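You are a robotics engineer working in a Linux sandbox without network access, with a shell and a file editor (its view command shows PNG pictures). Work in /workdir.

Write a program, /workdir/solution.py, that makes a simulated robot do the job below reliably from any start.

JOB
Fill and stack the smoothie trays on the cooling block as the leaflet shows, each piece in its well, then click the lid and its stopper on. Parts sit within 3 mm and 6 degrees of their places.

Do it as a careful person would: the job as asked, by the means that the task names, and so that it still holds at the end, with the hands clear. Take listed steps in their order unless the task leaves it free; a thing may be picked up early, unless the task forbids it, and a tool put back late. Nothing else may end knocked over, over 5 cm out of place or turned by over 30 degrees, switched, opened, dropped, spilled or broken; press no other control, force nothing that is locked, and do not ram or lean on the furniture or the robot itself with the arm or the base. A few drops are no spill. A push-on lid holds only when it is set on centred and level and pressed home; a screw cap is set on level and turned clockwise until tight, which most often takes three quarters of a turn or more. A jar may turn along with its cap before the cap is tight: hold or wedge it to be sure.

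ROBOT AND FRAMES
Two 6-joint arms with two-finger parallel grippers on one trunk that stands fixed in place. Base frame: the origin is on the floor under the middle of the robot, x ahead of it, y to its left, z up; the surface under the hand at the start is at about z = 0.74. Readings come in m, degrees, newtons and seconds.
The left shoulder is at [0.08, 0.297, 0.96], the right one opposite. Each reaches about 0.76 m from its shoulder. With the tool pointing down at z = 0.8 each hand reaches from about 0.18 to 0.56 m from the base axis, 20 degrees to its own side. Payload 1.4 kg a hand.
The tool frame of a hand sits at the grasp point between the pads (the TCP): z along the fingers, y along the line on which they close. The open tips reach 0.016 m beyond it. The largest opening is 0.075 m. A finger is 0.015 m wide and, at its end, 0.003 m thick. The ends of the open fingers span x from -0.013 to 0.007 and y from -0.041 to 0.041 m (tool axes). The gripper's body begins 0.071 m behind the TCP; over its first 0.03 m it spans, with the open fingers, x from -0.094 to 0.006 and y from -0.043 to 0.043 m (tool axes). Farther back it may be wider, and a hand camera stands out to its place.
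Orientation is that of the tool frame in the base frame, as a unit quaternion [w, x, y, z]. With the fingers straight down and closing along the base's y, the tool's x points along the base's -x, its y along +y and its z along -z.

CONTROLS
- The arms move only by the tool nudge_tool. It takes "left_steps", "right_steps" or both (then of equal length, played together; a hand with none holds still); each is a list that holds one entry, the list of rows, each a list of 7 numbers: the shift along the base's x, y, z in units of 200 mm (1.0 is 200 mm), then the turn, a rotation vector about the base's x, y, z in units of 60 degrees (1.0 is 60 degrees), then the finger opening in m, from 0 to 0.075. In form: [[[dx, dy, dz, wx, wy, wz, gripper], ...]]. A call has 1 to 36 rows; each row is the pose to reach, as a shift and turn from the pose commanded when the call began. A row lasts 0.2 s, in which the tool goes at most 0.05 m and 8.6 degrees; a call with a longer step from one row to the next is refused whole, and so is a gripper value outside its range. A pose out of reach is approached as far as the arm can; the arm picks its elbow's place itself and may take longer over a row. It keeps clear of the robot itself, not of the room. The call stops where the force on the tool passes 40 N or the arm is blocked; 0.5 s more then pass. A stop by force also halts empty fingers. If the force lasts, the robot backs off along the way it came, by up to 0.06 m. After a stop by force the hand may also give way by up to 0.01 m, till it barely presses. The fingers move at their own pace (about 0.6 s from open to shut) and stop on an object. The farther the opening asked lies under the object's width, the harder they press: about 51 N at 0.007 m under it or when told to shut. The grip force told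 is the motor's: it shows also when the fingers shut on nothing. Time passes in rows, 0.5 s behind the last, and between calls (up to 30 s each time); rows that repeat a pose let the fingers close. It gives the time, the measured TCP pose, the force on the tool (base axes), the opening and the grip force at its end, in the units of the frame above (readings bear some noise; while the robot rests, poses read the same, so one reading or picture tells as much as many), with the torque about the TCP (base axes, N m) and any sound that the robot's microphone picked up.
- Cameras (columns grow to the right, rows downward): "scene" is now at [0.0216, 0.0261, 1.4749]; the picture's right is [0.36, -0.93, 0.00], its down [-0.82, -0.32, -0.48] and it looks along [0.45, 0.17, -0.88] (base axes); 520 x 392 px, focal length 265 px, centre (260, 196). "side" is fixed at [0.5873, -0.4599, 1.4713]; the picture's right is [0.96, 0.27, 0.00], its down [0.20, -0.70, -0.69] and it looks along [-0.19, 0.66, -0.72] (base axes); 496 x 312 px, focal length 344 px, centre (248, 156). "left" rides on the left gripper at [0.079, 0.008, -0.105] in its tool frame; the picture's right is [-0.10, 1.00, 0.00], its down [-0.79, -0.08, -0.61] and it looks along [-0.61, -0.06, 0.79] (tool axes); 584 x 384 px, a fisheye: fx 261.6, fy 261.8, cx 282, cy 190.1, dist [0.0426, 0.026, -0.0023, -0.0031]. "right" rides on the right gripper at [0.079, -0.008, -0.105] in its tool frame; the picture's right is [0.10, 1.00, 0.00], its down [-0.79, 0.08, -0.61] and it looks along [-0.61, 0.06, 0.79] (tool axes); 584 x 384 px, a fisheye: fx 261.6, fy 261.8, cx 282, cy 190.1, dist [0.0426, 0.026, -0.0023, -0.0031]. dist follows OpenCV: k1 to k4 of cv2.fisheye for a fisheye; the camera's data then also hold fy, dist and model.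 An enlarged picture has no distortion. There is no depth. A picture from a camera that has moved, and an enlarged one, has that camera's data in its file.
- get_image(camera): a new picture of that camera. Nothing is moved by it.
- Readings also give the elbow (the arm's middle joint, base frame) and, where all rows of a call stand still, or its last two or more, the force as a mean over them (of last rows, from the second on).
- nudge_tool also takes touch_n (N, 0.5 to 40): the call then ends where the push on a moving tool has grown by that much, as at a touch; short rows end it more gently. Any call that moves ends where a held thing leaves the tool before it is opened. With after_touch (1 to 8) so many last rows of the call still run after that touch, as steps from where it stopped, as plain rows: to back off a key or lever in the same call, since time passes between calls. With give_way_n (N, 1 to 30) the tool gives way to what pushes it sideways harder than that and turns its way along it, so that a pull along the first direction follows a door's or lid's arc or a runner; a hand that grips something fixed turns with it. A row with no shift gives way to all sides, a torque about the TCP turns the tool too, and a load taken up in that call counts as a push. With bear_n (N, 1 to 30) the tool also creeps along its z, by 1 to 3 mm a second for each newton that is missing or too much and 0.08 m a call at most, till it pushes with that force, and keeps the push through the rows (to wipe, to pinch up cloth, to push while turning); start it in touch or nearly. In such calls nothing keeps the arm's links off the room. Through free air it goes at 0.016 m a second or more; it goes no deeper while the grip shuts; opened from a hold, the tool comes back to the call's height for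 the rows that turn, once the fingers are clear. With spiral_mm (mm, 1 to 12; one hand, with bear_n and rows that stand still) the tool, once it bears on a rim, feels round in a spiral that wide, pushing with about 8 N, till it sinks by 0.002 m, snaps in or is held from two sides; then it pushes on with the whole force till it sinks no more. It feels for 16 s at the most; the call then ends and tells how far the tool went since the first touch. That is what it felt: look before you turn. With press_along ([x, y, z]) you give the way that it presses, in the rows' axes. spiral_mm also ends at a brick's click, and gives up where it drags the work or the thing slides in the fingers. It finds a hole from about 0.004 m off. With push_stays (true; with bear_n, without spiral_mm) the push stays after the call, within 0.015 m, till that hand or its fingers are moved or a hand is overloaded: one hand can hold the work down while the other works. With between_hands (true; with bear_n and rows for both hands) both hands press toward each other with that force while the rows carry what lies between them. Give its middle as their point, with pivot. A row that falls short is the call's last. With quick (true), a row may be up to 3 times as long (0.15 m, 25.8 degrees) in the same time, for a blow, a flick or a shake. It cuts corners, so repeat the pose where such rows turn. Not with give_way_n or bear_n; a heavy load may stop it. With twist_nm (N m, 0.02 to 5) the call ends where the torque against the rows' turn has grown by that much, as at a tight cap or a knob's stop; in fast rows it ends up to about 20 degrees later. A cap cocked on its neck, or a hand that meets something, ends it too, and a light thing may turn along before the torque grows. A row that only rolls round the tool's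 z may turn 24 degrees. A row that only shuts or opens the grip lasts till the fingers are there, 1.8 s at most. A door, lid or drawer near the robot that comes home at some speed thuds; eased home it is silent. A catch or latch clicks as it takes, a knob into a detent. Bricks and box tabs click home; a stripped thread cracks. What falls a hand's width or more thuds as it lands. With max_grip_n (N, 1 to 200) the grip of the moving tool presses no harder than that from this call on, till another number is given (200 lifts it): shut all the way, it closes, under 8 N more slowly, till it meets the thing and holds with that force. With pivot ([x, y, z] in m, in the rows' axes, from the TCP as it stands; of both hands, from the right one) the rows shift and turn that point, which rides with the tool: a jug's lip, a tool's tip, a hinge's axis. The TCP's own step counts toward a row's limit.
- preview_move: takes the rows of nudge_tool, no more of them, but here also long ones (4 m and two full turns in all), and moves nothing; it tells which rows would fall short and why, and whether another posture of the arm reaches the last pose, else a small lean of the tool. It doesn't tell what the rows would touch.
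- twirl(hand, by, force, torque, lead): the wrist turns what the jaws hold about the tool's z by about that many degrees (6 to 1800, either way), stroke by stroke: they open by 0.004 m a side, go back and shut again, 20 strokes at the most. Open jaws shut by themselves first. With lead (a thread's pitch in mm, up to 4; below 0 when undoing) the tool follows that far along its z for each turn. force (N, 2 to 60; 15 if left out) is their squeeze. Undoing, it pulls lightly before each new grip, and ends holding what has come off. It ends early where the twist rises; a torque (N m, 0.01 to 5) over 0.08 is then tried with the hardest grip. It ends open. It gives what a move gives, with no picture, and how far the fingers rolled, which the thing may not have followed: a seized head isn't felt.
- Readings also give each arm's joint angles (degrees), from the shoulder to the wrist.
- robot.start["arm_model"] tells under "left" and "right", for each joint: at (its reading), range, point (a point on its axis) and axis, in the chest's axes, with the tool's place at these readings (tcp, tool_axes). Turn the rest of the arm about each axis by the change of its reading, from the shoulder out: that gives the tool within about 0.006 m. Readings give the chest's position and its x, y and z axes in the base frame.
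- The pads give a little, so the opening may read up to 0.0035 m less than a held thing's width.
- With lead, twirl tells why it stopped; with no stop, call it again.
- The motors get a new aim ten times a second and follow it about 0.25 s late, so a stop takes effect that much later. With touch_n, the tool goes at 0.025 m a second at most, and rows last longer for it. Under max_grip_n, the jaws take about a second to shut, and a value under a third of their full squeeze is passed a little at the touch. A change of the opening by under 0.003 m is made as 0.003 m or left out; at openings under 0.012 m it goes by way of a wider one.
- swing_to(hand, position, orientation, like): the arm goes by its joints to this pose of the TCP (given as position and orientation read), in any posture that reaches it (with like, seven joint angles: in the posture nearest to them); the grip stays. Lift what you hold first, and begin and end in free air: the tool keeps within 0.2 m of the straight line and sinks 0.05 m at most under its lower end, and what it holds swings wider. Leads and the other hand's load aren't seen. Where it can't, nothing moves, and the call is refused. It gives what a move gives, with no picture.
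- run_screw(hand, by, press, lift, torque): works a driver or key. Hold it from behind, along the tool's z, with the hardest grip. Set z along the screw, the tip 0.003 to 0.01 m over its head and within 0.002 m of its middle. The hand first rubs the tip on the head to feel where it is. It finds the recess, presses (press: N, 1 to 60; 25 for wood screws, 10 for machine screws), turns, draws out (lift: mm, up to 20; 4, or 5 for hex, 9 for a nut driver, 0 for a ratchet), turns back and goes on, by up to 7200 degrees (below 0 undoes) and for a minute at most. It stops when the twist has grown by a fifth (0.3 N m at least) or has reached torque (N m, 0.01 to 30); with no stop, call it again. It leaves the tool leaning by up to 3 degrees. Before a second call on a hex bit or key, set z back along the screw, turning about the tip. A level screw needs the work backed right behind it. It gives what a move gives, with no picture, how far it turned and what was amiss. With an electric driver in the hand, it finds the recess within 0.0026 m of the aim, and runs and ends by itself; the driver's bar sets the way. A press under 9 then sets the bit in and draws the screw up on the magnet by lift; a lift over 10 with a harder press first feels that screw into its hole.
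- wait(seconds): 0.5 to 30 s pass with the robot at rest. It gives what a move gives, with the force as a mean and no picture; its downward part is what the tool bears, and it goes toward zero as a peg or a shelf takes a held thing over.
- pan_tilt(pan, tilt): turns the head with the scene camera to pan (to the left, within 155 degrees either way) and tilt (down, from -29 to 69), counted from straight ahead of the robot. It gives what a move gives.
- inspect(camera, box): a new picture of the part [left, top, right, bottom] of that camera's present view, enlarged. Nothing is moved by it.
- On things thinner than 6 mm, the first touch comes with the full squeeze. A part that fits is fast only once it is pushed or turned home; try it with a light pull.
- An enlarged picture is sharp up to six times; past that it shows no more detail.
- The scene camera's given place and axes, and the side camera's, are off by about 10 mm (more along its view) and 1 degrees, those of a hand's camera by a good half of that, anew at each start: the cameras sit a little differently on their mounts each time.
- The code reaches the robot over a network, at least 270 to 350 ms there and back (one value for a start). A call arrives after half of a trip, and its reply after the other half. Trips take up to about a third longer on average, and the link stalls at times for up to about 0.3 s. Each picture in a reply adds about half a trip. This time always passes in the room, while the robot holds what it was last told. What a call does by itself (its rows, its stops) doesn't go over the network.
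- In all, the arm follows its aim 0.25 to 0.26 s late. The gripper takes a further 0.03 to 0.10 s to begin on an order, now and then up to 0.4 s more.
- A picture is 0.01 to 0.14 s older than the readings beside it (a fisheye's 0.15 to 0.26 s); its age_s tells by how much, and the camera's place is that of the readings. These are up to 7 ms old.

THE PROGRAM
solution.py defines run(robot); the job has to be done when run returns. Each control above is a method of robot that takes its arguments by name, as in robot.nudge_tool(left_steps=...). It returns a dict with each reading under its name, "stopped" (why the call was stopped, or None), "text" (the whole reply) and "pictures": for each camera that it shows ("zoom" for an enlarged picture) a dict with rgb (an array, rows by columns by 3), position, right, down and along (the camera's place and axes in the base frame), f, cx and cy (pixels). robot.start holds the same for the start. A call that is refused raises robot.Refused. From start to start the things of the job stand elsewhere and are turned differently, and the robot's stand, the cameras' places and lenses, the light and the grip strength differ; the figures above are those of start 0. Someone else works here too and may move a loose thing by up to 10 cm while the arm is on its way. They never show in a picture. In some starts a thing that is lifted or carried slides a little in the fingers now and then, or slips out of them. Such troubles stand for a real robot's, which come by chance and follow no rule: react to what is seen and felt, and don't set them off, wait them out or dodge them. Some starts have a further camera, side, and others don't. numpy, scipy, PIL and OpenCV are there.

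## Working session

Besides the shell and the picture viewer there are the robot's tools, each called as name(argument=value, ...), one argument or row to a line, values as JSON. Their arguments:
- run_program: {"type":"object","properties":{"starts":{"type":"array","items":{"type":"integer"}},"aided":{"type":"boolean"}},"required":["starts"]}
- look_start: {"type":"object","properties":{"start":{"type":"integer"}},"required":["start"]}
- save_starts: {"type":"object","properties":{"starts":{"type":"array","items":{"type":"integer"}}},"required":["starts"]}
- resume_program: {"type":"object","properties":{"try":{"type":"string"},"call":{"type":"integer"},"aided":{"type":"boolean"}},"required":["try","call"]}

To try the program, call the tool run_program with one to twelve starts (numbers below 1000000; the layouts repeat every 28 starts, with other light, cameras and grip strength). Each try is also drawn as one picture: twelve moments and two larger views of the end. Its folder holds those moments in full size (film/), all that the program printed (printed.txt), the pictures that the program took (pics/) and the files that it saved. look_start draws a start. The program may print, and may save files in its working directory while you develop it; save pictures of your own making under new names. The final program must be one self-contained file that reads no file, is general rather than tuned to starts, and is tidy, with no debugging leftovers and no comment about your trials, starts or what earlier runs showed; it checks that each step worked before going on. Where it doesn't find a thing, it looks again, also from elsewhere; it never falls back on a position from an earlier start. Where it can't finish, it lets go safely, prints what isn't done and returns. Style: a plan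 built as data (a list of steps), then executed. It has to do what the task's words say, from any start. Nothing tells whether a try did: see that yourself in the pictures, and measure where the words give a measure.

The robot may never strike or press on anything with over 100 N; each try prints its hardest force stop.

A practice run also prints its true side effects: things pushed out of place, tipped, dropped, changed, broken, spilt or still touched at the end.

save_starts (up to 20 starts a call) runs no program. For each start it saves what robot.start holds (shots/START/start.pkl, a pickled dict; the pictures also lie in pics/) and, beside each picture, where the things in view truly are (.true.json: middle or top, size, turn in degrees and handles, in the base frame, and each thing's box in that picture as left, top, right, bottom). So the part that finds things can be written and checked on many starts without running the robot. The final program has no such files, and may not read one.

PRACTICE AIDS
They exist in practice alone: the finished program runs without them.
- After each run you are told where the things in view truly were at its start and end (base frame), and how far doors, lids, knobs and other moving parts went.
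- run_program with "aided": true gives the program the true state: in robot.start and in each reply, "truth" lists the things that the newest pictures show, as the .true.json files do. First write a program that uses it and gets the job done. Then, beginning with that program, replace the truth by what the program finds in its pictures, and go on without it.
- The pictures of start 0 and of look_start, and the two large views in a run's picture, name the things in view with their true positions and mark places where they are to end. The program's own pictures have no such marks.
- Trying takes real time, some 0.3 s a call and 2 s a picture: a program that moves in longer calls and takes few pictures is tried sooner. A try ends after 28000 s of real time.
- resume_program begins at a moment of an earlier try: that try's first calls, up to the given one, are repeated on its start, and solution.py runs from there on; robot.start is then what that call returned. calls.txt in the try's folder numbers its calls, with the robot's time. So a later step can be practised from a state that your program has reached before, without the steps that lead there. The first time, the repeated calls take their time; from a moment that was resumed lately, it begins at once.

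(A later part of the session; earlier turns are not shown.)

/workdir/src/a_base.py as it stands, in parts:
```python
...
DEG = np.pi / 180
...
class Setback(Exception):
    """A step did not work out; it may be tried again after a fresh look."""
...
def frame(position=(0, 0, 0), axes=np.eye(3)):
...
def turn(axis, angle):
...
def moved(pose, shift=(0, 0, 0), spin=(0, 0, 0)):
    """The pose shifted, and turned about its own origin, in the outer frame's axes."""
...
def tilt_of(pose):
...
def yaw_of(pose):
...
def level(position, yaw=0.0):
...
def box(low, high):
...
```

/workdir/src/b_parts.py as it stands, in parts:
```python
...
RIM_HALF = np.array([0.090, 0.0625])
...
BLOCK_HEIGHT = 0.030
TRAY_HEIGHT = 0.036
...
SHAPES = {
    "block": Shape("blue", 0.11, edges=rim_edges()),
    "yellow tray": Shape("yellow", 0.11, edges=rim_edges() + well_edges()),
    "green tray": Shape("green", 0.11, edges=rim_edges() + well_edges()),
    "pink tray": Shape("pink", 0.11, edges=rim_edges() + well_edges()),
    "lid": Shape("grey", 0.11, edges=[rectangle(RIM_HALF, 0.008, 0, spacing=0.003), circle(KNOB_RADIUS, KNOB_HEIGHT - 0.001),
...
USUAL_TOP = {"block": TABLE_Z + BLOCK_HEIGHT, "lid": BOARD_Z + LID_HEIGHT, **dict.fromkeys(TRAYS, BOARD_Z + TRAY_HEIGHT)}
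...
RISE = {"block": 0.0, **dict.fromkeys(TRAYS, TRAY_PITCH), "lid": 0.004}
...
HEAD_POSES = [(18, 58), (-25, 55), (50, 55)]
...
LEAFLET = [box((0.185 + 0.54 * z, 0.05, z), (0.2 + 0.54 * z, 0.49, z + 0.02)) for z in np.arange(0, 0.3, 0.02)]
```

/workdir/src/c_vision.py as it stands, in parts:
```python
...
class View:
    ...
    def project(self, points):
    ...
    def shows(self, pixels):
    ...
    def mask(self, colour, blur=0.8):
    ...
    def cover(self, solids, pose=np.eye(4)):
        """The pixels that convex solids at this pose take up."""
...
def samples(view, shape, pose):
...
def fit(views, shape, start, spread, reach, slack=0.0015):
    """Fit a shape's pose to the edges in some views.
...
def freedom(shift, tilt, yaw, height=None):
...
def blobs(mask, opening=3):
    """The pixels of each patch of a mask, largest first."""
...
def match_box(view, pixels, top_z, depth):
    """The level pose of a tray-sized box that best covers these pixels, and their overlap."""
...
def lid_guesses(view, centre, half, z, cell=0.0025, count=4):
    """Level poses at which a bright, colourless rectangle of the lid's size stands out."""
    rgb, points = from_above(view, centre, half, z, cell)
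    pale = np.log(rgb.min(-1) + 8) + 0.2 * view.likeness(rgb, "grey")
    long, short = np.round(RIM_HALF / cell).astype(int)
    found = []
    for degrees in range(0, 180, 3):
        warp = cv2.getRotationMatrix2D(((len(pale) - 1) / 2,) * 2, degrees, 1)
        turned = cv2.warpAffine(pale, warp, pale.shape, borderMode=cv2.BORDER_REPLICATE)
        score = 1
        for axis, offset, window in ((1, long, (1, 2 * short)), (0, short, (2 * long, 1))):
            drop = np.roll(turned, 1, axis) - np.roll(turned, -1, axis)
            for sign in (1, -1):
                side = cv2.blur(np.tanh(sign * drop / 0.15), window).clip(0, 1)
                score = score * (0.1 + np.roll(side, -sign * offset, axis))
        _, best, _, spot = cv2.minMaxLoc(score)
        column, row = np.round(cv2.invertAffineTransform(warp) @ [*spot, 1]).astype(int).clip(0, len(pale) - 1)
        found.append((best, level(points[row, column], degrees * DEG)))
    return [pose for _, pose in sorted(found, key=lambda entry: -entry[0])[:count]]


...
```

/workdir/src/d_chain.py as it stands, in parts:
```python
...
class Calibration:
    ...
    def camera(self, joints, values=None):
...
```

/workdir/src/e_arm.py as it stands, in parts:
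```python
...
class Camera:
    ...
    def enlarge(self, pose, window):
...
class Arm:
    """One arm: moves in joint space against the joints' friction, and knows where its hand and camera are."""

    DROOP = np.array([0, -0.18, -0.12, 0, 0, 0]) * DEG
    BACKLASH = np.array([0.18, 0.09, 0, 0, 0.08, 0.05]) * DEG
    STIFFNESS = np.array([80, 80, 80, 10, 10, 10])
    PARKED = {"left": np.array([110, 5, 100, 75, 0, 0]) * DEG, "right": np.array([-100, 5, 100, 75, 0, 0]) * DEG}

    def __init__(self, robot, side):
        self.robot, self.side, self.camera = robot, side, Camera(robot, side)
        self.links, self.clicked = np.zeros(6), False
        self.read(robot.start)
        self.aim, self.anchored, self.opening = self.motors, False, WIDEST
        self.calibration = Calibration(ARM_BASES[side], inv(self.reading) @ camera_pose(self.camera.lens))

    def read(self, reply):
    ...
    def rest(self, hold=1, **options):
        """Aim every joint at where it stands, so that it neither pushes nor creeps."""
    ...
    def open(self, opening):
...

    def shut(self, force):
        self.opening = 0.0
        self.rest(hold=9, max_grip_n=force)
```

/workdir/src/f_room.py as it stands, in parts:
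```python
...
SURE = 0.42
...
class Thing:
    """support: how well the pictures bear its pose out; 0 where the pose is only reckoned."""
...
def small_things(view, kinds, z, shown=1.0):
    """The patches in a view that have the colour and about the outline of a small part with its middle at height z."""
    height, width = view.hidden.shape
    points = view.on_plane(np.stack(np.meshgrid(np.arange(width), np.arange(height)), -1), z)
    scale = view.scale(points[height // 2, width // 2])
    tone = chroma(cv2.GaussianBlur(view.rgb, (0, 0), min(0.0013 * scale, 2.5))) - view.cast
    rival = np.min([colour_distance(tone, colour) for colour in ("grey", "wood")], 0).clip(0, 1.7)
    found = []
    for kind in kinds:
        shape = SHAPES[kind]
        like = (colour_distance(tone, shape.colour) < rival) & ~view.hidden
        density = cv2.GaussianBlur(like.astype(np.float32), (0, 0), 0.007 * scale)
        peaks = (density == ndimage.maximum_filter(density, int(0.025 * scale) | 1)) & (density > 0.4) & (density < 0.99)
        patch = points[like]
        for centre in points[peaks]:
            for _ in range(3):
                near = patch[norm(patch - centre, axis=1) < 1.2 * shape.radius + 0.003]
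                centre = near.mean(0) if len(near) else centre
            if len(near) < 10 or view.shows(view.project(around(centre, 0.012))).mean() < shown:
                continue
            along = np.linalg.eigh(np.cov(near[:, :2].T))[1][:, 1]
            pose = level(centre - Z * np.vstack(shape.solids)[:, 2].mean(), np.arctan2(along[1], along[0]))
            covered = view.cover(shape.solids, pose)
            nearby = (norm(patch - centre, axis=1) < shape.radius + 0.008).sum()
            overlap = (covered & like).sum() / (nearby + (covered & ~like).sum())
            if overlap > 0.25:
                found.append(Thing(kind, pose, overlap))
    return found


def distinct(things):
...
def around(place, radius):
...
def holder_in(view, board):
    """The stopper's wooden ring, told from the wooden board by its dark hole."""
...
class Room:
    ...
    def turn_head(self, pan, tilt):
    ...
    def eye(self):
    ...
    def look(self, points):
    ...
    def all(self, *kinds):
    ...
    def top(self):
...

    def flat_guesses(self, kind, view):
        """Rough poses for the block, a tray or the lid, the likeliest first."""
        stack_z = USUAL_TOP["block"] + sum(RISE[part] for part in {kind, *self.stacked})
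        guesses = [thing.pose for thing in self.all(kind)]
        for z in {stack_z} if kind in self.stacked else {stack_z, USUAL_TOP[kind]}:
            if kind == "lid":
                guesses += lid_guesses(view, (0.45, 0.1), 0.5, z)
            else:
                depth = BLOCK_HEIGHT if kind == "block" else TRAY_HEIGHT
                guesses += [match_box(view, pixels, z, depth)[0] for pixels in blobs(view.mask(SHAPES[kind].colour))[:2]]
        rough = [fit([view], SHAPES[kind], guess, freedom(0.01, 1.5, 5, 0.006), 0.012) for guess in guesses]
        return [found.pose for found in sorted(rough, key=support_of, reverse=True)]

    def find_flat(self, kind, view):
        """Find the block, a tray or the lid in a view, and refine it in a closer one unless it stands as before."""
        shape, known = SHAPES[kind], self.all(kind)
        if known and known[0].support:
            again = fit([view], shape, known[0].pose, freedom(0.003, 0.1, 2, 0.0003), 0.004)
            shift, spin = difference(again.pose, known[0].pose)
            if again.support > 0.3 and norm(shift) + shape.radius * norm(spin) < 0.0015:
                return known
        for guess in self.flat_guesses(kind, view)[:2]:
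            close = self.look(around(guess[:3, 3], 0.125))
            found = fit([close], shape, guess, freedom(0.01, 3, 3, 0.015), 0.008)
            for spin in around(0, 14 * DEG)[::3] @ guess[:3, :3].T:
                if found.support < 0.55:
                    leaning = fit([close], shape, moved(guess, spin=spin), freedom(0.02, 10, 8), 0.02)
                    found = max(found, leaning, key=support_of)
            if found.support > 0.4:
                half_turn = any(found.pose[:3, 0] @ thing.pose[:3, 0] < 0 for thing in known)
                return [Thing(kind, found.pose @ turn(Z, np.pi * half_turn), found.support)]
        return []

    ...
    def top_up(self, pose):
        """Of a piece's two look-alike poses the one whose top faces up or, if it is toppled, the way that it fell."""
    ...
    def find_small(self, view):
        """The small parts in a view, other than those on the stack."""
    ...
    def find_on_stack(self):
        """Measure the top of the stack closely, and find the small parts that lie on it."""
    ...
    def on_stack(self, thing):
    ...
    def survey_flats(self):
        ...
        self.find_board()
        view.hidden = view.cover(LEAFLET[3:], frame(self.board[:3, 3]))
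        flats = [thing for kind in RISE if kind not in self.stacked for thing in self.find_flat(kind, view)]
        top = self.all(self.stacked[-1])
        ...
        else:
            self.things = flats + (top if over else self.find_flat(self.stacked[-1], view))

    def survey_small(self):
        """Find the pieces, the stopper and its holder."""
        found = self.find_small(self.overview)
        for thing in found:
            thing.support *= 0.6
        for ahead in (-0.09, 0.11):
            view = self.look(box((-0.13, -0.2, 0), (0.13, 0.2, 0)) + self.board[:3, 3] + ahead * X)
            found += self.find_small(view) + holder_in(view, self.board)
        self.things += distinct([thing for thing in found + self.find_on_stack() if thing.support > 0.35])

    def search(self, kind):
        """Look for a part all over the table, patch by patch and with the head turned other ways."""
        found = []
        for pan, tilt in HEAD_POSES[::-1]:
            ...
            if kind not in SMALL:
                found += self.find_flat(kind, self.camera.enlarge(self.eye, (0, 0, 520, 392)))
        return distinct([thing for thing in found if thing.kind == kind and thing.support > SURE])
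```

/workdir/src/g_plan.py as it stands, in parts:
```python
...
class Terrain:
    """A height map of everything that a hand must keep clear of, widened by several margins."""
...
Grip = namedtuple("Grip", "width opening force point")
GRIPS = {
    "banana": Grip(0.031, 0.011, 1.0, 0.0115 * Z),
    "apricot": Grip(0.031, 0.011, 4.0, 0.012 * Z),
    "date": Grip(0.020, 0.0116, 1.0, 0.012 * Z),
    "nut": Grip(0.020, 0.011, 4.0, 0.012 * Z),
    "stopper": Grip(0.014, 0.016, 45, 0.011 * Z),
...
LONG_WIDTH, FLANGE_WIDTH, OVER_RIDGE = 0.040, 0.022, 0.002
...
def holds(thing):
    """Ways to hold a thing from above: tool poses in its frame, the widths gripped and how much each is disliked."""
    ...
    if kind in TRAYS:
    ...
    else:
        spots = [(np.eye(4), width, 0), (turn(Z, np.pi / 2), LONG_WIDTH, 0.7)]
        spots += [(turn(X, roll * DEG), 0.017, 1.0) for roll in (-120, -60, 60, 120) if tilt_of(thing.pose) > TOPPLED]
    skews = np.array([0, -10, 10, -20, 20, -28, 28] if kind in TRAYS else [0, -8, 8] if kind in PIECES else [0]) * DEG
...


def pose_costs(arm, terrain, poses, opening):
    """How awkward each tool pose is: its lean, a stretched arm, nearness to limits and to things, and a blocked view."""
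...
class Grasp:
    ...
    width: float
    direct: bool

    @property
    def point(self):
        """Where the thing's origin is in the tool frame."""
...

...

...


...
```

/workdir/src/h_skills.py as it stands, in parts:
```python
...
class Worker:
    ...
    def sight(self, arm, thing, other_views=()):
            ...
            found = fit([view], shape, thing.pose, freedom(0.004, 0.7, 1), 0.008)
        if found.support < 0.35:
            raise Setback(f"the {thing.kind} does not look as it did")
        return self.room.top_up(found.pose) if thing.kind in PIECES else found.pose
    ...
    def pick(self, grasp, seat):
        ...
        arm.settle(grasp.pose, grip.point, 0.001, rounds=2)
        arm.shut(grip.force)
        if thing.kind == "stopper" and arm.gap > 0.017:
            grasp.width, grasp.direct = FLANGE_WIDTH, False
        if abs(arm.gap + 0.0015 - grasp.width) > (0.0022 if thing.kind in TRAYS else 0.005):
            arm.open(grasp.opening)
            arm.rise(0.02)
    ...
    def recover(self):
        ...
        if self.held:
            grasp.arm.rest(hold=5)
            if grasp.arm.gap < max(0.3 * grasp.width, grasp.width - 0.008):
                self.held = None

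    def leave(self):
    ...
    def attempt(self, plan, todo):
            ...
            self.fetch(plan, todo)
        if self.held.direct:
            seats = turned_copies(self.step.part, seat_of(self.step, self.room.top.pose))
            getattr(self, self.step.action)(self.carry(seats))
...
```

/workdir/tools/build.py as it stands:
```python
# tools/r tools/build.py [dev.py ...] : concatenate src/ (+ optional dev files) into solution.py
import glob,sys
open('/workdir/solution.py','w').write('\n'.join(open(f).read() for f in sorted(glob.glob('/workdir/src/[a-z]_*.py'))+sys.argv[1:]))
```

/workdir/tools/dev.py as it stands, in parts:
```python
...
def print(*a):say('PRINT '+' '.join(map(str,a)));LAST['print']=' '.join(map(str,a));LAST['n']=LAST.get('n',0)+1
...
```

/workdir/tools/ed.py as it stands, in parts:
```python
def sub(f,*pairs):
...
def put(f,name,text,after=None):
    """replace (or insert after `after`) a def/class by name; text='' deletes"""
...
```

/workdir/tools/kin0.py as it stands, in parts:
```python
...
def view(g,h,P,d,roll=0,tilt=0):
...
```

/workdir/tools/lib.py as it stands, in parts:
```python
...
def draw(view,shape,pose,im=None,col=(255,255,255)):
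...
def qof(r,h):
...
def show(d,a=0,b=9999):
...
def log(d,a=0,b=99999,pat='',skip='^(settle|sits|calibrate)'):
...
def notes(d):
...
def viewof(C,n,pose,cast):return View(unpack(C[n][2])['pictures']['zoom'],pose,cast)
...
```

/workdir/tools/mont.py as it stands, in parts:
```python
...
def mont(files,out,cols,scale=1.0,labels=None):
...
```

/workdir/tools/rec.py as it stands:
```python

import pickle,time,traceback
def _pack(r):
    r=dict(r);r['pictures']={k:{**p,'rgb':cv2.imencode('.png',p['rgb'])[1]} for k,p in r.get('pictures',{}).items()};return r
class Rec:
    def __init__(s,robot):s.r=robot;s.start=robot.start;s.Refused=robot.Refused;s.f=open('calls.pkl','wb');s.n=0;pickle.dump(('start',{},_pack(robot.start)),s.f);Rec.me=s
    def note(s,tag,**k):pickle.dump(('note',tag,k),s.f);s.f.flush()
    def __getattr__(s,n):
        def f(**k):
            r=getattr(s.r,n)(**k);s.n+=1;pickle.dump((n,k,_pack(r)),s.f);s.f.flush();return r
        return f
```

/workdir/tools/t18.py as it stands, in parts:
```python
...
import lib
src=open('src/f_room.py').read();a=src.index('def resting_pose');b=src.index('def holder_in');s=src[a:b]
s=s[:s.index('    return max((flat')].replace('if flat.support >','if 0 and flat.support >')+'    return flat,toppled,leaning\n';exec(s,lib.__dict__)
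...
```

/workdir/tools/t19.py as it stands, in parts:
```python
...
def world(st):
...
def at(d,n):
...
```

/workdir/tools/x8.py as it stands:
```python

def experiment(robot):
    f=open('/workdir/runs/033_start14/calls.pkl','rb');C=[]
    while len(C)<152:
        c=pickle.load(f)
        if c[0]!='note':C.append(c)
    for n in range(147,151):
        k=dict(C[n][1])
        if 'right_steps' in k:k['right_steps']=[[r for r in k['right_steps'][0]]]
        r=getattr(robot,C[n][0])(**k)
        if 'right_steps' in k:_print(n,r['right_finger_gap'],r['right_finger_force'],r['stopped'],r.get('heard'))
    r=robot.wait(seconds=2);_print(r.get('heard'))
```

resume_program(
  try="033_start14",
  call=146,
)

```text
start 14: the program ran to its end; ended at 383 s after 5 calls; force stops 0; side effects: pack yellow banana is still touched; picture: runs/035_start14/film.png
truly, at the start (base frame, m): cooling block middle [0.534, 0.189, 0.755], turned 160.0 degrees; yellow freezer tray middle [0.575, 0.57, 0.768], turned -90.0 degrees; banana round middle [0.432, -0.137, 0.76], turned 10.0 degrees; banana round middle [0.429, -0.079, 0.76], turned 13.0 degrees; banana round middle [0.432, -0.022, 0.76], turned 11.0 degrees; large date middle [0.524, -0.154, 0.758], turned 4.0 degrees; large date middle [0.485, -0.023, 0.758], turned 0.0 degrees; green freezer tray middle [0.536, 0.399, 0.768], turned -2.0 degrees; banana round middle [0.432, 0.032, 0.76], turned 11.0 degrees; dried apricot middle [0.377, -0.081, 0.758], turned -10.0 degrees; banana round middle [0.323, -0.152, 0.755], turned 174.0 degrees; brazil nut middle [0.519, -0.208, 0.758], turned -69.0 degrees; brazil nut middle [0.437, -0.203, 0.758], turned 155.0 degrees; pink freezer tray middle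 [0.415, 0.57, 0.768], turned -90.0 degrees; dried apricot middle [0.374, -0.024, 0.758], turned -18.0 degrees; banana round middle [0.376, -0.134, 0.76], turned -11.0 degrees
truly, at the end (base frame, m): cooling block middle [0.534, 0.189, 0.755], turned 160.0 degrees; yellow freezer tray middle [0.575, 0.57, 0.768], turned -90.0 degrees; banana round middle [0.423, -0.277, 0.869], turned -10.0 degrees; banana round middle [0.429, -0.079, 0.76], turned 13.0 degrees; banana round middle [0.432, -0.022, 0.76], turned 11.0 degrees; large date middle [0.526, -0.154, 0.758], turned 2.0 degrees; large date middle [0.486, -0.025, 0.758], turned -1.0 degrees; green freezer tray middle [0.536, 0.399, 0.768], turned -2.0 degrees; banana round middle [0.432, 0.032, 0.76], turned 11.0 degrees; dried apricot middle [0.377, -0.081, 0.758], turned -10.0 degrees; banana round middle [0.323, -0.154, 0.755], turned 173.0 degrees; brazil nut middle [0.519, -0.208, 0.758], turned -69.0 degrees; brazil nut middle [0.437, -0.203, 0.758], turned 155.0 degrees; pink freezer tray middle [0.415, 0.57, 0.768], turned -90.0 degrees; dried apricot middle [0.374, -0.024, 0.758], turned -18.0 degrees; banana round middle [0.376, -0.134, 0.76], turned -11.0 degrees
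147 0.0294 3.0 None None
148 0.0294 2.8 None None
150 0.0294 2.9 None None
None
cpu 1 prints None
```

```bash
cd /workdir && sed -i "s/\[\[r\[:6\]+\[0.\] for/[[r for/" tools/x8.py && tools/r tools/build.py tools/rec.py tools/dev.py tools/x8.py && grep -n "right_steps'\]=" tools/x8.py
```

```text
9:        if 'right_steps' in k:k['right_steps']=[[r for r in k['right_steps'][0]]]
```

resume_program(
  try="033_start14",
  call=146,
)

```text
start 14: the program ran to its end; ended at 383 s after 5 calls; force stops 0; side effects: pack yellow banana is still touched; picture: runs/036_start14/film.png
truly, at the start (base frame, m): cooling block middle [0.534, 0.189, 0.755], turned 160.0 degrees; yellow freezer tray middle [0.575, 0.57, 0.768], turned -90.0 degrees; banana round middle [0.432, -0.137, 0.76], turned 10.0 degrees; banana round middle [0.429, -0.079, 0.76], turned 13.0 degrees; banana round middle [0.432, -0.022, 0.76], turned 11.0 degrees; large date middle [0.524, -0.154, 0.758], turned 4.0 degrees; large date middle [0.485, -0.023, 0.758], turned 0.0 degrees; green freezer tray middle [0.536, 0.399, 0.768], turned -2.0 degrees; banana round middle [0.432, 0.032, 0.76], turned 11.0 degrees; dried apricot middle [0.377, -0.081, 0.758], turned -10.0 degrees; banana round middle [0.323, -0.152, 0.755], turned 174.0 degrees; brazil nut middle [0.519, -0.208, 0.758], turned -69.0 degrees; brazil nut middle [0.437, -0.203, 0.758], turned 155.0 degrees; pink freezer tray middle [0.415, 0.57, 0.768], turned -90.0 degrees; dried apricot middle [0.374, -0.024, 0.758], turned -18.0 degrees; banana round middle [0.376, -0.134, 0.76], turned -11.0 degrees
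truly, at the end (base frame, m): cooling block middle [0.534, 0.189, 0.755], turned 160.0 degrees; yellow freezer tray middle [0.575, 0.57, 0.768], turned -90.0 degrees; banana round middle [0.423, -0.277, 0.869], turned -10.0 degrees; banana round middle [0.429, -0.079, 0.76], turned 13.0 degrees; banana round middle [0.432, -0.022, 0.76], turned 11.0 degrees; large date middle [0.526, -0.154, 0.758], turned 2.0 degrees; large date middle [0.486, -0.025, 0.758], turned -1.0 degrees; green freezer tray middle [0.536, 0.399, 0.768], turned -2.0 degrees; banana round middle [0.432, 0.032, 0.76], turned 11.0 degrees; dried apricot middle [0.377, -0.081, 0.758], turned -10.0 degrees; banana round middle [0.323, -0.154, 0.755], turned 173.0 degrees; brazil nut middle [0.519, -0.208, 0.758], turned -69.0 degrees; brazil nut middle [0.437, -0.203, 0.758], turned 155.0 degrees; pink freezer tray middle [0.415, 0.57, 0.768], turned -90.0 degrees; dried apricot middle [0.374, -0.024, 0.758], turned -18.0 degrees; banana round middle [0.376, -0.134, 0.76], turned -11.0 degrees
147 0.0294 3.0 None None
148 0.0294 2.8 None None
150 0.0294 2.9 None None
None
cpu 0 prints None
```

```bash
cd /workdir && tools/r <<'E'
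from ed import *
sub('e_arm.py','''    def shut(self, force):
        self.opening = 0.0
        self.rest(hold=9, max_grip_n=force)''','''    def shut(self, force):
        """Close on a thing. A gentle grip then keeps its width, so that the jaws can't follow into soft food."""
        self.opening = 0.0
        self.rest(hold=9, max_grip_n=force)
        if force <= self.GENTLE:
            self.opening = max(self.gap - 0.0003, 0.0)''',
'''    STIFFNESS = np.array([80, 80, 80, 10, 10, 10])
''','''    STIFFNESS = np.array([80, 80, 80, 10, 10, 10])
    GENTLE = 1.0
''')
sub('g_plan.py','Grip(0.031, 0.011, 1.0,','Grip(0.031, 0.011, Arm.GENTLE,','Grip(0.020, 0.0116, 1.0,','Grip(0.020, 0.0116, Arm.GENTLE,',
'''    direct: bool

''','''    direct: bool
    tries: int = 0

''')
sub('h_skills.py','''        arm.shut(grip.force)
        if thing.kind == "stopper"''','''        arm.shut(grip.force)
        if arm.grip_force < arm.GENTLE:
            arm.open(grasp.opening - 0.0008)
            arm.shut(grip.force)
        if thing.kind == "stopper"''',
'''            grasp.arm.rest(hold=5)
            if grasp''','''            grasp.arm.rest(hold=5)
            if grasp.arm.grip_force < Arm.GENTLE / 2:
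                grasp.arm.shut(GRIPS[grasp.thing.kind].force)
            if grasp''',
'''        if found.support < 0.35:
            raise Setback(f"the {thing.kind} does not look''','''        if found.support < (0.22 if thing is self.room.top else 0.35):
            raise Setback(f"the {thing.kind} does not look''',
'''        if self.held.direct:
            seats''','''        self.held.tries += 1
        if self.held.direct and self.held.tries <= 3:
            seats''')
put('f_room.py','survey_small','''    def survey_small(self):
        """Find the pieces, the stopper and its holder: on the board, and wherever else one seems to lie."""
        found = [thing for thing in distinct(self.find_small(self.overview)) if thing.support > 0.35]
        views = [self.look(box((-0.13, -0.2, 0), (0.13, 0.2, 0)) + self.board[:3, 3] + ahead * X) for ahead in (-0.09, 0.11)]
        holders = [holder for view in views for holder in holder_in(view, self.board)]
        for place in [thing.place for thing in found] + [place for place, _ in self.relays[-1:]]:
            if not any(view.shows(view.project(around(place, 0.02))).all() for view in views):
                views.append(self.look(around(place, 0.13)))
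        for thing in found:
            thing.support *= 0.6
        found += holders + [thing for view in views for thing in self.find_small(view)] + self.find_on_stack()
        self.things += distinct([thing for thing in found if thing.support > 0.35])
''')
sub('f_room.py','''        found = []
        for pan, tilt in HEAD_POSES[::-1]:
            self.turn_head(pan, tilt)
''','''        best = []
        for pan, tilt in HEAD_POSES[::-1]:
            self.turn_head(pan, tilt)
            found = []
''','''        return distinct([thing for thing in found if thing.kind == kind and thing.support > SURE])''',
'''            best = distinct([thing for thing in found if thing.kind == kind and thing.support > SURE])[:1] or best
        return best''')
E
tools/r <<'E'
from t19 import *
for d in('032_start9','032_start20'):
    C,N=notes(d);P=[n for n,k in N if k.get('msg','').startswith('press')];print(d);log(d,P[-1]-1,P[-1]+25)
E
```

```text
032_start9Traceback (most recent call last):
  File "<stdin>", line 3, in <module>
IndexError: list index out of range
```

```bash
cd /workdir && tools/r <<'E'
from t19 import *
for d in('032_start9','032_start20'):
    C,N=notes(d);P=[n for n,k in N if k.get('msg','').startswith('=== lid')];print(d,P[:3],len(C));log(d,P[0]-6,P[0]+(12 if d[-1]=='9' else 75),skip='^(settle|sits|push|lowered|check|watch)')
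E
```

```text
032_start9 [918, 944, 949] 1008
918 survey b/y/g/p ban1 apr2 dat2 sto1 pin1 lid1 hol1
918 === lid on the pink tray
918 choose right lid at [576.1 22.3 757.8] yaw 91 tilt 0.2 cost 15.1 w 0.038 lean 53 direct False
920 sight grey sup 0.79 d [-0.2 -0.6 1.5 -0.1 -0.1 -0.1]
920 approach right lid at [575.9 21.7 759.3] yaw 91 tilt 0.3 cost 15.1 w 0.038 lean 53 direct False
928 shut gap 37.1 force 40.2
032_start20 [658] 718
658 survey b/y/g/p ban1 apr2 dat2 sto1 pin1 lid1 hol1
658 === lid on the pink tray
658 choose left lid at [486.4 -45.9 757.5] yaw 90 tilt 0.1 cost 5.6 w 0.038 lean 7 direct True
660 sight grey sup 0.93 d [2.2 2.0 0.5 -0.0 -0.0 0.4]
660 approach left lid at [488.5 -43.8 758.0] yaw 90 tilt 0.2 cost 5.8 w 0.038 lean 7 direct True
666 shut gap 36.1 force 39.9
669 carried to [399.3 180.1 867.7] yaw 91 tilt 0.1 lean 8
671 nest pink sup 0.58 d [-0.1 -0.1 0.0 0.0 0.0 -0.1]
683 !!  snap
684 press True calls 4
691 PRINT lid on the pink tray: the pink tray is not in sight
693 PRINT lid on the pink tray: the pink tray is not in sight
695 PRINT lid on the pink tray: the pink tray is not in sight
697 PRINT lid on the pink tray: the pink tray is not in sight
699 PRINT lid on the pink tray: the pink tray is not in sight
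701 PRINT lid on the pink tray: the pink tray is not in sight
703 PRINT lid on the pink tray: the pink tray is not in sight
705 PRINT lid on the pink tray: the pink tray is not in sight
707 PRINT lid on the pink tray: the pink tray is not in sight
709 PRINT lid on the pink tray: the pink tray is not in sight
711 PRINT lid on the pink tray: the pink tray is not in sight
713 PRINT lid on the pink tray: the pink tray is not in sight
715 PRINT lid on the pink tray: the pink tray is not in sight
717 PRINT lid on the pink tray: the pink tray is not in sight
717 PRINT Not done: lid on the pink tray; stopper on the lid
```

```bash
cd /workdir && tools/r <<'E'
from t19 import *
log('032_start9',928,990,skip='^(settle|sits|push|lowered|check|watch)')
ims=[]
for d in('032_start9','032_start20'):
    C,N=notes(d);P=[n for n,k in N if 'in sight' in k.get('msg','')][0]
    C,N,room,arms=at(d,P);st=[k['state'] for m,k in N if 'state' in k and m<=P][-1]
    ov=[n for n in range(P-30,P+1) if C[n][0]=='inspect' and C[n][1]['camera']=='scene'];print([(n,C[n][1]['box']) for n in ov][-9:])
    n=[n for n in ov if C[n][1]['box'][2]-C[n][1]['box'][0]>380][-1]
    v=viewof(C,n,room.eye,st['cast']);v.hidden=v.cover(LEAFLET[3:],frame(room.board[:3,3]));im=v.rgb[...,::-1].astype(np.uint8).copy();im[v.hidden]//=2
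    for z in(USUAL_TOP['lid'],.867):
        for g in lid_guesses(v,(.45,.1),.5,z):
            f=fit([v],SHAPES['lid'],g,freedom(.01,1.5,5,.006),.012);print(d,n,z,f.pose[:3,3],round(f.support,2),v.shows(v.project(samples(v,SHAPES['lid'],f.pose)[0])).mean().round(2));draw(v,SHAPES['lid'],f.pose,im,(0,0,255))
    ims.append(im)
mont(ims,'v/a.png',2,1)
E
```

```text
928 shut gap 37.1 force 40.2
931 carried to [408.0 -28.0 757.0] yaw 90 tilt 0.0 lean 56
944 survey b/y/g/p ban1 apr2 dat2 sto1 pin1 lid1 hol1
944 === lid on the pink tray
944 PRINT lid on the pink tray: no lid is within reach
949 survey b/y/g/p ban1 apr2 dat2 sto2 pin1 lid1 hol1
949 === lid on the pink tray
949 PRINT lid on the pink tray: no lid is within reach
954 survey b/y/g/p ban1 apr2 dat2 sto1 pin1 lid1 hol1
954 === lid on the pink tray
954 PRINT lid on the pink tray: no lid is within reach
959 survey b/y/g/p ban1 apr2 dat2 sto1 pin1 lid1 hol1
959 === lid on the pink tray
959 PRINT lid on the pink tray: no lid is within reach
964 survey b/y/g/p ban1 apr2 dat2 sto2 pin1 lid1 hol1
964 === lid on the pink tray
964 PRINT lid on the pink tray: no lid is within reach
968 survey b/y/g/p ban1 apr2 dat2 sto1 pin1 lid1 hol1
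968 === lid on the pink tray
968 PRINT lid on the pink tray: no lid is within reach
973 survey b/y/g/p ban1 apr2 dat2 sto1 pin1 lid1 hol1
973 === lid on the pink tray
973 PRINT lid on the pink tray: no lid is within reach
978 survey b/y/g/p ban1 apr2 dat2 sto1 pin1 lid1 hol1
978 === lid on the pink tray
978 PRINT lid on the pink tray: no lid is within reach
983 survey b/y/g/p ban1 apr2 dat2 sto2 pin1 lid1 hol1
983 === lid on the pink tray
983 PRINT lid on the pink tray: no lid is within reach
988 survey b/y/g/p ban1 apr2 dat2 sto1 pin1 lid1 hol1
988 === lid on the pink tray
988 PRINT lid on the pink tray: no lid is within reachTraceback (most recent call last):
  File "<stdin>", line 5, in <module>
IndexError: list index out of range
```

View /workdir/v/a.png

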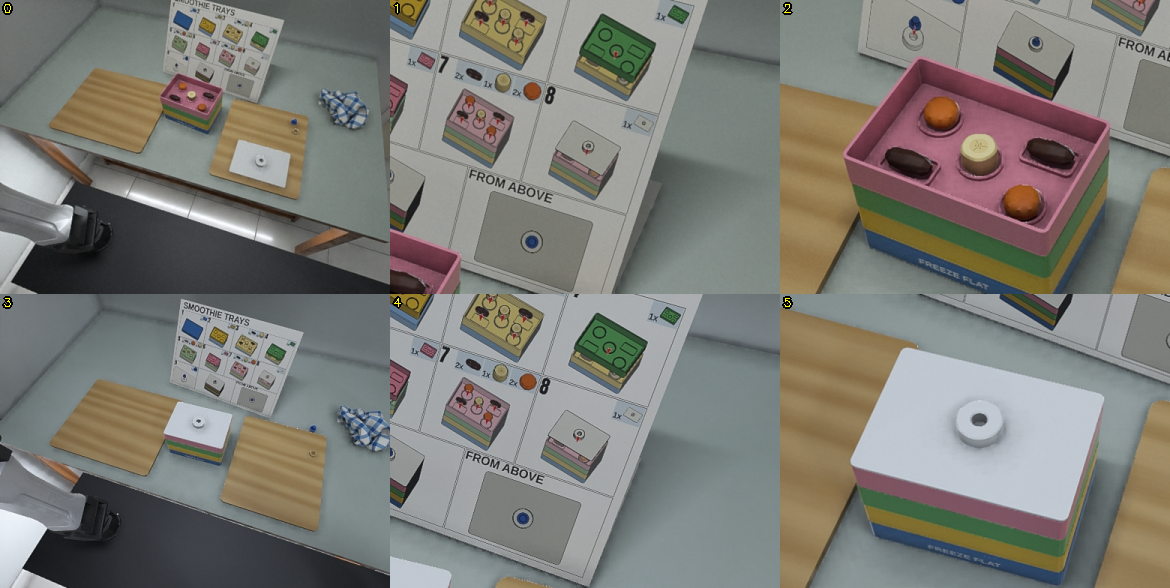

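```bash
cd /workdir && tools/r <<'E'
from ed import *
put('f_room.py','flat_guesses','''    def flat_guesses(self, kind, view):
        """Rough poses for the block, a tray or the lid, the likeliest first."""
        shape, stack_z = SHAPES[kind], USUAL_TOP["block"] + sum(RISE[part] for part in {kind, *self.stacked})
        guesses = [thing.pose for thing in self.all(kind)]
        if kind == "lid":
            guesses += [pose for top in self.all(self.stacked[-1]) for pose in lid_guesses(view, top.place, 0.22, stack_z)]
            guesses += [] if kind in self.stacked else lid_guesses(view, (0.45, 0.1), 0.5, USUAL_TOP[kind])
        else:
            depth = BLOCK_HEIGHT if kind == "block" else TRAY_HEIGHT
            for z in {stack_z} if kind in self.stacked else {stack_z, USUAL_TOP[kind]}:
                guesses += [match_box(view, pixels, z, depth)[0] for pixels in blobs(view.mask(shape.colour))[:2]]

        def merit(found):
            return found.support * view.shows(view.project(samples(view, shape, found.pose)[0])).mean()

        rough = [fit([view], shape, guess, freedom(0.01, 1.5, 5, 0.006), 0.012) for guess in guesses]
        return [found.pose for found in sorted(rough, key=merit, reverse=True) if merit(found) > 0.1]
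''')
sub('c_vision.py','''    long, short = np.round(RIM_HALF / cell).astype(int)
''','''    pale[~view.shows(view.project(points).reshape(-1, 2)).reshape(pale.shape)] = np.median(pale)
    long, short = np.round(RIM_HALF / cell).astype(int)
''')
sub('f_room.py','''            close = self.look(around(guess[:3, 3], 0.125))
''','''            close = self.without_leaflet(self.look(around(guess[:3, 3], 0.125)))
''','''        view.hidden = view.cover(LEAFLET[3:], frame(self.board[:3, 3]))
        flats''','''        self.without_leaflet(view)
        flats''',
'''self.find_flat(kind, self.camera.enlarge(self.eye, (0, 0, 520, 392)))''','''self.find_flat(kind, self.without_leaflet(self.camera.enlarge(self.eye, (0, 0, 520, 392))))''')
put('f_room.py','without_leaflet','''    def without_leaflet(self, view):
        """Blank out the leaflet in a view, since its pictures look like the parts."""
        view.hidden = view.cover(LEAFLET[3:], frame(self.board[:3, 3]))
        return view
''',after='look')
E
cat > tools/t21.py <<'E'
from t19 import *
# rough lid guesses on logged overviews, without the remembered pose
for d in sorted(glob.glob('runs/03[02]_*'))+sorted(glob.glob('runs/028_*')):
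    d=d[5:];C,N=notes(d);S=[(n,k['state']) for n,k in N if 'state' in k]
    ov=[n for n,c in enumerate(C) if c[0]=='inspect' and c[1]['camera']=='scene' and c[1]['box'][2]-c[1]['box'][0]>380 and n>S[0][0]]
    out=d[3:]
    for n in (ov[0],ov[len(ov)//2],ov[-1]):
        st=[s for m,s in S if m<=n][-1];room,arms=world(st);known=room.all('lid');room.stacked=[k for k in room.stacked if k!='lid']
        want=known[0].place if known else room.top.place
        if not room.all(room.stacked[-1]):room.things.append(Thing(room.stacked[-1],known[0].pose))
        room.things=[t for t in room.things if t.kind!='lid']
        v=room.without_leaflet(viewof(C,n,room.eye,st['cast']));G=room.flat_guesses('lid',v)
        sh=v.shows(v.project(samples(v,SHAPES['lid'],level(want))[0])).mean()
        out+=f" | z{want[2]:.2f} shown {sh:.2f} "+' '.join(f'{norm(g[:3,3]-want)*1e3:.0f}' for g in G[:3])
    print(out)
E
tools/r tools/t21.py
```

```text
Traceback (most recent call last):
  File "/workdir/tools/t21.py", line 7, in <module>
    for n in (ov[0],ov[len(ov)//2],ov[-1]):
              ~~^^^
IndexError: list index out of range
```

```bash
cd /workdir && tools/r <<'E'
from ed import *
sub('tools/t21.py',"    out=d[3:]\n","    out=d[3:]\n    if not ov:continue\n")
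E
tools/r tools/t21.py
```

```text
_start14 | z0.76 shown 1.00 1 1 1 | z0.76 shown 1.00 1 1 1 | z0.87 shown 1.00 2 2 2
_start15 | z0.76 shown 1.00 1 1 2 | z0.76 shown 1.00 3 3 3 | z0.76 shown 1.00 1 1 1
_start19 | z0.76 shown 1.00 2 2 2 | z0.76 shown 1.00 2 2 2 | z0.87 shown 1.00 1 1 1
_start22 | z0.76 shown 1.00 3 3 3 | z0.76 shown 1.00 3 3 2 | z0.76 shown 1.00 3 2 2
_start27 | z0.76 shown 1.00 2 2 2 | z0.76 shown 1.00 2 2 2 | z0.76 shown 1.00 2 2 2
_start5 | z0.76 shown 1.00 3 3 3 | z0.76 shown 1.00 3 3 3 | z0.87 shown 1.00 4 4 4
_start7 | z0.76 shown 1.00 2 2 2 | z0.76 shown 1.00 2 2 2 | z0.76 shown 1.00 3 2 2
```

```bash
cd /workdir && tools/r <<'E'
from ed import *
sub('tools/t21.py',"    ov=[n for n,c in enumerate(C) if c[0]=='inspect' and c[1]['camera']=='scene' and c[1]['box'][2]-c[1]['box'][0]>380 and n>S[0][0]]",
"    sc=[n for n,c in enumerate(C) if c[0]=='inspect' and c[1]['camera']=='scene'];ov=[n for n in sc if abs(np.subtract(C[n][1]['box'],C[sc[0]][1]['box'])).max()<15 and n>S[0][0]]")
E
tools/r tools/t21.py
```

```text
_start119 | z0.76 shown 1.00 2 2 2 | z0.76 shown 1.00 2 2 2 | z0.87 shown 1.00 4 4 4
_start4 | z0.76 shown 1.00 0 0 0 | z0.76 shown 1.00 0 0 0 | z0.76 shown 1.00 0 0 0
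_start11 | z0.76 shown 1.00 2 2 2 | z0.76 shown 1.00 2 2 2 | z0.76 shown 1.00 2 2 2
_start14 | z0.76 shown 1.00 1 1 1 | z0.76 shown 1.00 1 1 1 | z0.87 shown 1.00 2 2 2
_start15 | z0.76 shown 1.00 1 1 2 | z0.76 shown 1.00 3 3 3 | z0.76 shown 1.00 1 1 1
_start16 | z0.76 shown 1.00 1 1 1 | z0.76 shown 1.00 1 1 1 | z0.87 shown 1.00 3 3 3
_start17 | z0.75 shown 1.00 2 2 2 | z0.75 shown 1.00 2 2 2 | z0.86 shown 1.00 1 1 1
_start19 | z0.76 shown 1.00 2 2 2 | z0.76 shown 1.00 2 2 2 | z0.87 shown 1.00 1 1 1
_start20 | z0.76 shown 1.00 1 1 1 | z0.76 shown 1.00 1 1 1 | z0.86 shown 1.00 4 4 3
_start22 | z0.76 shown 1.00 3 3 3 | z0.76 shown 1.00 3 3 2 | z0.76 shown 1.00 3 2 2
_start27 | z0.76 shown 1.00 2 2 2 | z0.76 shown 1.00 2 2 2 | z0.76 shown 1.00 2 2 2
_start4 | z0.76 shown 1.00 0 0 0 | z0.76 shown 1.00 0 0 0 | z0.87 shown 1.00 1 1 1
_start6 | z0.76 shown 1.00 3 3 3 | z0.76 shown 1.00 3 3 3 | z0.87 shown 1.00 3 3 3
_start9 | z0.76 shown 1.00 1 1 2 | z0.76 shown 1.00 1 1 1 | z0.87 shown 0.22 368 368 368
_start10 | z0.76 shown 1.00 1 1 1 | z0.76 shown 1.00 1 1 1 | z0.87 shown 1.00 0 0 1
_start26 | z0.76 shown 1.00 2 2 2 | z0.76 shown 1.00 1 1 1 | z0.87 shown 1.00 3 3 3
_start5 | z0.76 shown 1.00 3 3 3 | z0.76 shown 1.00 3 3 3 | z0.87 shown 1.00 4 4 4
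_start7 | z0.76 shown 1.00 2 2 2 | z0.76 shown 1.00 2 2 2 | z0.76 shown 1.00 3 2 2
```

```bash
cd /workdir && tools/r <<'E'
from ed import *
sub('f_room.py','''(top if over else self.find_flat(self.stacked[-1], view))''','''(top if over else self.find_flat(self.stacked[-1], view) or top)''')
from t19 import *
for d,n,kind in(('032_start11',356,'nut'),('032_start22',577,'date')):
    C,N,room,arms=at(d,n);log(d,n-1,n+8)
    for th in room.all(kind):
        if room.on_stack(th):continue
        print(d,th.place,yaw_of(th.pose)/DEG,tilt_of(th.pose)/DEG)
    rs=[k for m,k in N if k.get('who')=='resting' and k['kind']==kind and m<n+10]
    th=max(room.all(kind),key=lambda t:-t.place[1])
    if rs and norm(rs[-1]['pose'][:3,3]-th.place)<.02:th.pose=room.top_up(rs[-1]['pose'])
    T=Terrain(room,th);p0=th.pose
    for off in(-45,-30,-15,0,15,30,45):
        th.pose=moved(p0,spin=Z*off*DEG);taken,held,w,c=holds(th);out=f'off {off}'
        for ww in sorted(set(w)):
            r=w==ww;cc=c[r]+pose_costs(arms[1],T,th.pose@taken[r],ww+.011);out+=f' | w{ww} c{cc.min():.1f} lean {tilt_of(th.pose@taken[r][cc.argmin()])/DEG:.0f}'
        print(out)
E
```

```text
356 resting nut sup 0.73 [707.6 -218.0 758.2] yaw 62 tilt 0.0 floors [0.740 0.750]
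356 PRINT nut in the green tray (long 2): no nut is within reach
362 survey b/y/g ban3 apr3 dat2 nut2 sto1 gre1 pin1 lid1 hol1
362 === nut in the green tray (long 2)
362 choose right nut at [707.1 -215.1 753.0] yaw 68 tilt 0.0 cost 26.5 w 0.04 lean 46 direct False
032_start11 [ 0.71 -0.22  0.75] 67.24190730844597 8.537736462515939e-07
off -45 | w0.02 c9.2 lean 53 | w0.04 cinf lean 0
off -30 | w0.02 c10.2 lean 53 | w0.04 cinf lean 0
off -15 | w0.02 c13.2 lean 53 | w0.04 cinf lean 0
off 0 | w0.02 cinf lean 0 | w0.04 cinf lean 0
off 15 | w0.02 cinf lean 0 | w0.04 c13.0 lean 46
off 30 | w0.02 cinf lean 0 | w0.04 c10.0 lean 53
off 45 | w0.02 cinf lean 0 | w0.04 c9.9 lean 53
577 resting date sup 0.71 [218.3 -245.4 749.0] yaw -114 tilt 64.1 floors [0.740 0.750]
577 PRINT date in the pink tray (long 2): no date is within reach
583 survey b/y/g/p ban1 apr2 dat2 sto1 pin1 lid1 hol1
583 === date in the pink tray (long 2)
583 choose right date at [213.0 -244.9 753.0] yaw -148 tilt 0.0 cost 21.7 w 0.04 lean 31 direct False
032_start22 [ 0.21 -0.24  0.75] -144.33002679969334 0.0
off -45 | w0.017 c27.1 lean 18 | w0.04 cinf lean 50
off -30 | w0.017 cinf lean 49 | w0.04 cinf lean 50
off -15 | w0.017 c23.8 lean 25 | w0.04 cinf lean 50
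off 0 | w0.017 cinf lean 49 | w0.04 c26.1 lean 20
off 15 | w0.017 cinf lean 49 | w0.04 c4.6 lean 27
off 30 | w0.017 c18.7 lean 36 | w0.04 c3.3 lean 27
off 45 | w0.017 c22.5 lean 37 | w0.04 c19.4 lean 27
```

```bash
cd /workdir && tools/r <<'E'
from ed import *
sub('g_plan.py','''        spots = [(np.eye(4), width, 0), (turn(Z, np.pi / 2), LONG_WIDTH, 0.7)]
''','''        spots = [(np.eye(4), width, 0)] + [(turn(thing.pose[2, :3], yaw * DEG) @ turn(Z, np.pi / 2), LONG_WIDTH, 0.7 + abs(yaw) / 7)
                                           for yaw in (0, -15, 15, -25, 25)]
''')
from t19 import *
log('032_start6',1020,1050,skip='^(sits|push|settle)');show('032_start6',1023,1030)
E
```

```text
1020 check_hold blue sup 0.80 d [-0.0 0.0 -0.1 -0.3 0.1 -0.9]
1020 sight_hole grey sup 0.29 d [-0.7 0.5 0.8 -0.0 -0.0 -0.0]
1028 lowered h 7.3 miss 3.2 off [-0.1 -2.2 2.6 8.0 -5.7 -0.0]
1030 check_hold blue sup 0.78 d [-0.3 0.1 0.2 -0.6 -2.7 0.9]
1030 sight_hole grey sup 0.30 d [0.5 -1.1 -2.3 -0.0 -0.0 0.0]
1033 !!  snap
1034 press True calls 4
1042 survey b/y/g/p/l sto1 lid1 hol1
1042 PRINT All steps are done.
1023 r 7 d 0.5 2.4 4.1 | p 330.9 123.3 917.5 | q 57.7 28.8 87.5 26.8 -3.3 8.4 | F 2 3 2 | g 12.7 43.7  
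1024 r 7 d -2.5 -2.7 -4.3 | p 330.5 123.0 917.5 | q 57.7 27.9 89.6 24.6 -3.2 8.5 | F 1 3 3 | g 12.7 43.3  
1025 r 7 d 2.2 4.5 7.6 | p 331.2 123.8 917.6 | q 57.7 27.6 90.3 23.4 -3.0 8.5 | F 2 4 1 | g 12.7 43.8  
1026 r 6 d 0.5 1.3 2.2 | p 331.3 124.2 916.1 | q 57.4 27.5 90.9 22.6 -2.3 8.5 | F 1 4 0 | g 12.7 43.5  
1027 r 6 d -10.9 7.1 1.5 | p 328.1 127.2 915.0 | q 57.8 27.5 91.4 21.7 -2.2 8.5 | F 4 2 -0 | g 12.7 43.4  
1028 r 6 d 4.5 -2.7 1.6 | p 328.6 126.7 915.1 | q 58.0 27.5 91.4 21.8 -3.0 8.5 | F 1 1 -1 | g 12.7 43.3  
   # settle 8 calls miss 3.2/0.4 off [0.5 -1.5 -4.6 8.0 -5.7 -0.0]
   # lowered h 7.3 miss 3.2 off [-0.1 -2.2 2.6 8.0 -5.7 -0.0]
1029 r 9 d -0.8 -12.7 -44.7 | p 328.9 127.1 911.8 | q 58.1 27.2 93.0 19.5 -3.2 8.5 | F -1 -1 6 | g 12.7 43.6  
1030 inspect right
   # check_hold blue sup 0.78 d [-0.3 0.1 0.2 -0.6 -2.7 0.9]
   # sight_hole grey sup 0.30 d [0.5 -1.1 -2.3 -0.0 -0.0 0.0]
```

```bash
cd /workdir && tools/r <<'E'
from t19 import *
for d in sorted(glob.glob('runs/03[012]_*'))+sorted(glob.glob('runs/028_*')):
    d=d[5:];C,N=notes(d);cur='';out=''
    for n,k in N:
        m=k.get('msg','')
        if m.startswith('==='):cur=m[4:7]
        if cur in('lid','sto'):
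            if m.startswith('carried') and k['goal'][2,3]>.8:
                h=k['state']['held'][0];out+=f"\n   {cur} {n} {h[0]} lean {m.split()[-1]} q {qof(C[n][2],h).round().astype(int)}"
            if m.startswith('lowered') and k['goal'][2,3]>.8:out+=' '+m.split()[4]
            if m.startswith('press'):out+=' P'+m.split()[1][0]+m.split()[-1]
    if out:print(d,out)
E
```

```text
030_start119 
   lid 1051 l lean 38 q [ -5  20  99  22 -11  16] 2.0 2.2 3.2
   lid 1078 l lean 38 q [ -4  21  98  23 -12  17] 1.9 1.2 2.5 PT4
032_start14 
   lid 854 l lean 0 q [ -8  53  39  86   0 -91] 2.4 2.4 2.4 PT5
   sto 913 l lean 7 q [  -5   47   49   82   -7 -102] 1.1 1.7 PT3
032_start16 
   lid 645 r lean 0 q [  60   47   50   80    1 -106] 2.5 0.6 0.2 PT5
   sto 688 r lean 13 q [55 47 45 71 -1 10] 2.6 1.4 PT4
032_start17 
   lid 734 l lean 0 q [-24  40  63  76   1  -8] 0.6 0.3 0.4 PF7
   lid 756 l lean 1 q [-24  40  62  77   1  -9] 1.4 0.8 2.4 PT4
   sto 811 l lean 1 q [-31  28  79  72   2  90] 1.3 0.3 PT4
032_start19 
   lid 852 l lean 0 q [-13  31  79  68  -3  21] 1.7 2.7 2.7 PT3
   sto 916 l lean 8 q [-10  24  84  62  -2  -7] 1.5 0.4 PT3
032_start20 
   lid 669 l lean 8 q [ -8  20  96  64  -7 -85] 1.7 0.6 3.5 PT4
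032_start4 
   lid 941 l lean 7 q [-11  56  38  88  -9 -87] 2.1 4.8 4.5 PF7
   lid 968 l lean 7 q [-11  56  37  87  -9 -86] 1.9 1.3 3.1 PF7
   lid 996 l lean 7 q [-11  57  34  87  -9 -86] 0.5 3.7 1.7 PF7
   lid 1024 l lean 8 q [-27  58  33  87   6  79] 2.9 1.8 1.1 PT5
   sto 1089 l lean 15 q [-19  47  47  72  -4  11] 1.4 0.3 PT3
032_start6 
   lid 974 l lean 0 q [-27  19  96  64  -1 -51] 1.2 0.9 3.7 PT5
   sto 1013 r lean 24 q [58 38 64 52 -3  7] 2.9 3.2 PT4
028_start10 
   lid 1176 l lean 38 q [-23  12 109  36  27 -43] 1.5 0.9 1.8 PT4
   sto 1234 l lean 9 q [-15  29  78  67  -1   2] 1.7 3.4 1.7 0.3 PT3
028_start26 
   lid 988 l lean 38 q [ -8  20  97  48 -34  66] 2.7 1.9 2.8 PF7
   lid 1015 l lean 38 q [ -7  20  96  50 -34  66] 1.7 2.1 1.1 PT4
   sto 1076 l lean 9 q [-16  31  73  68   4 -12] 1.5 0.2 PT2
028_start5 
   lid 832 l lean 38 q [ -8  20  99  31  23 -36] 2.1 1.5 2.2 PT4
   sto 896 l lean 16 q [-1 35 68 61  1 -4] 0.5 0.3 PT3
```

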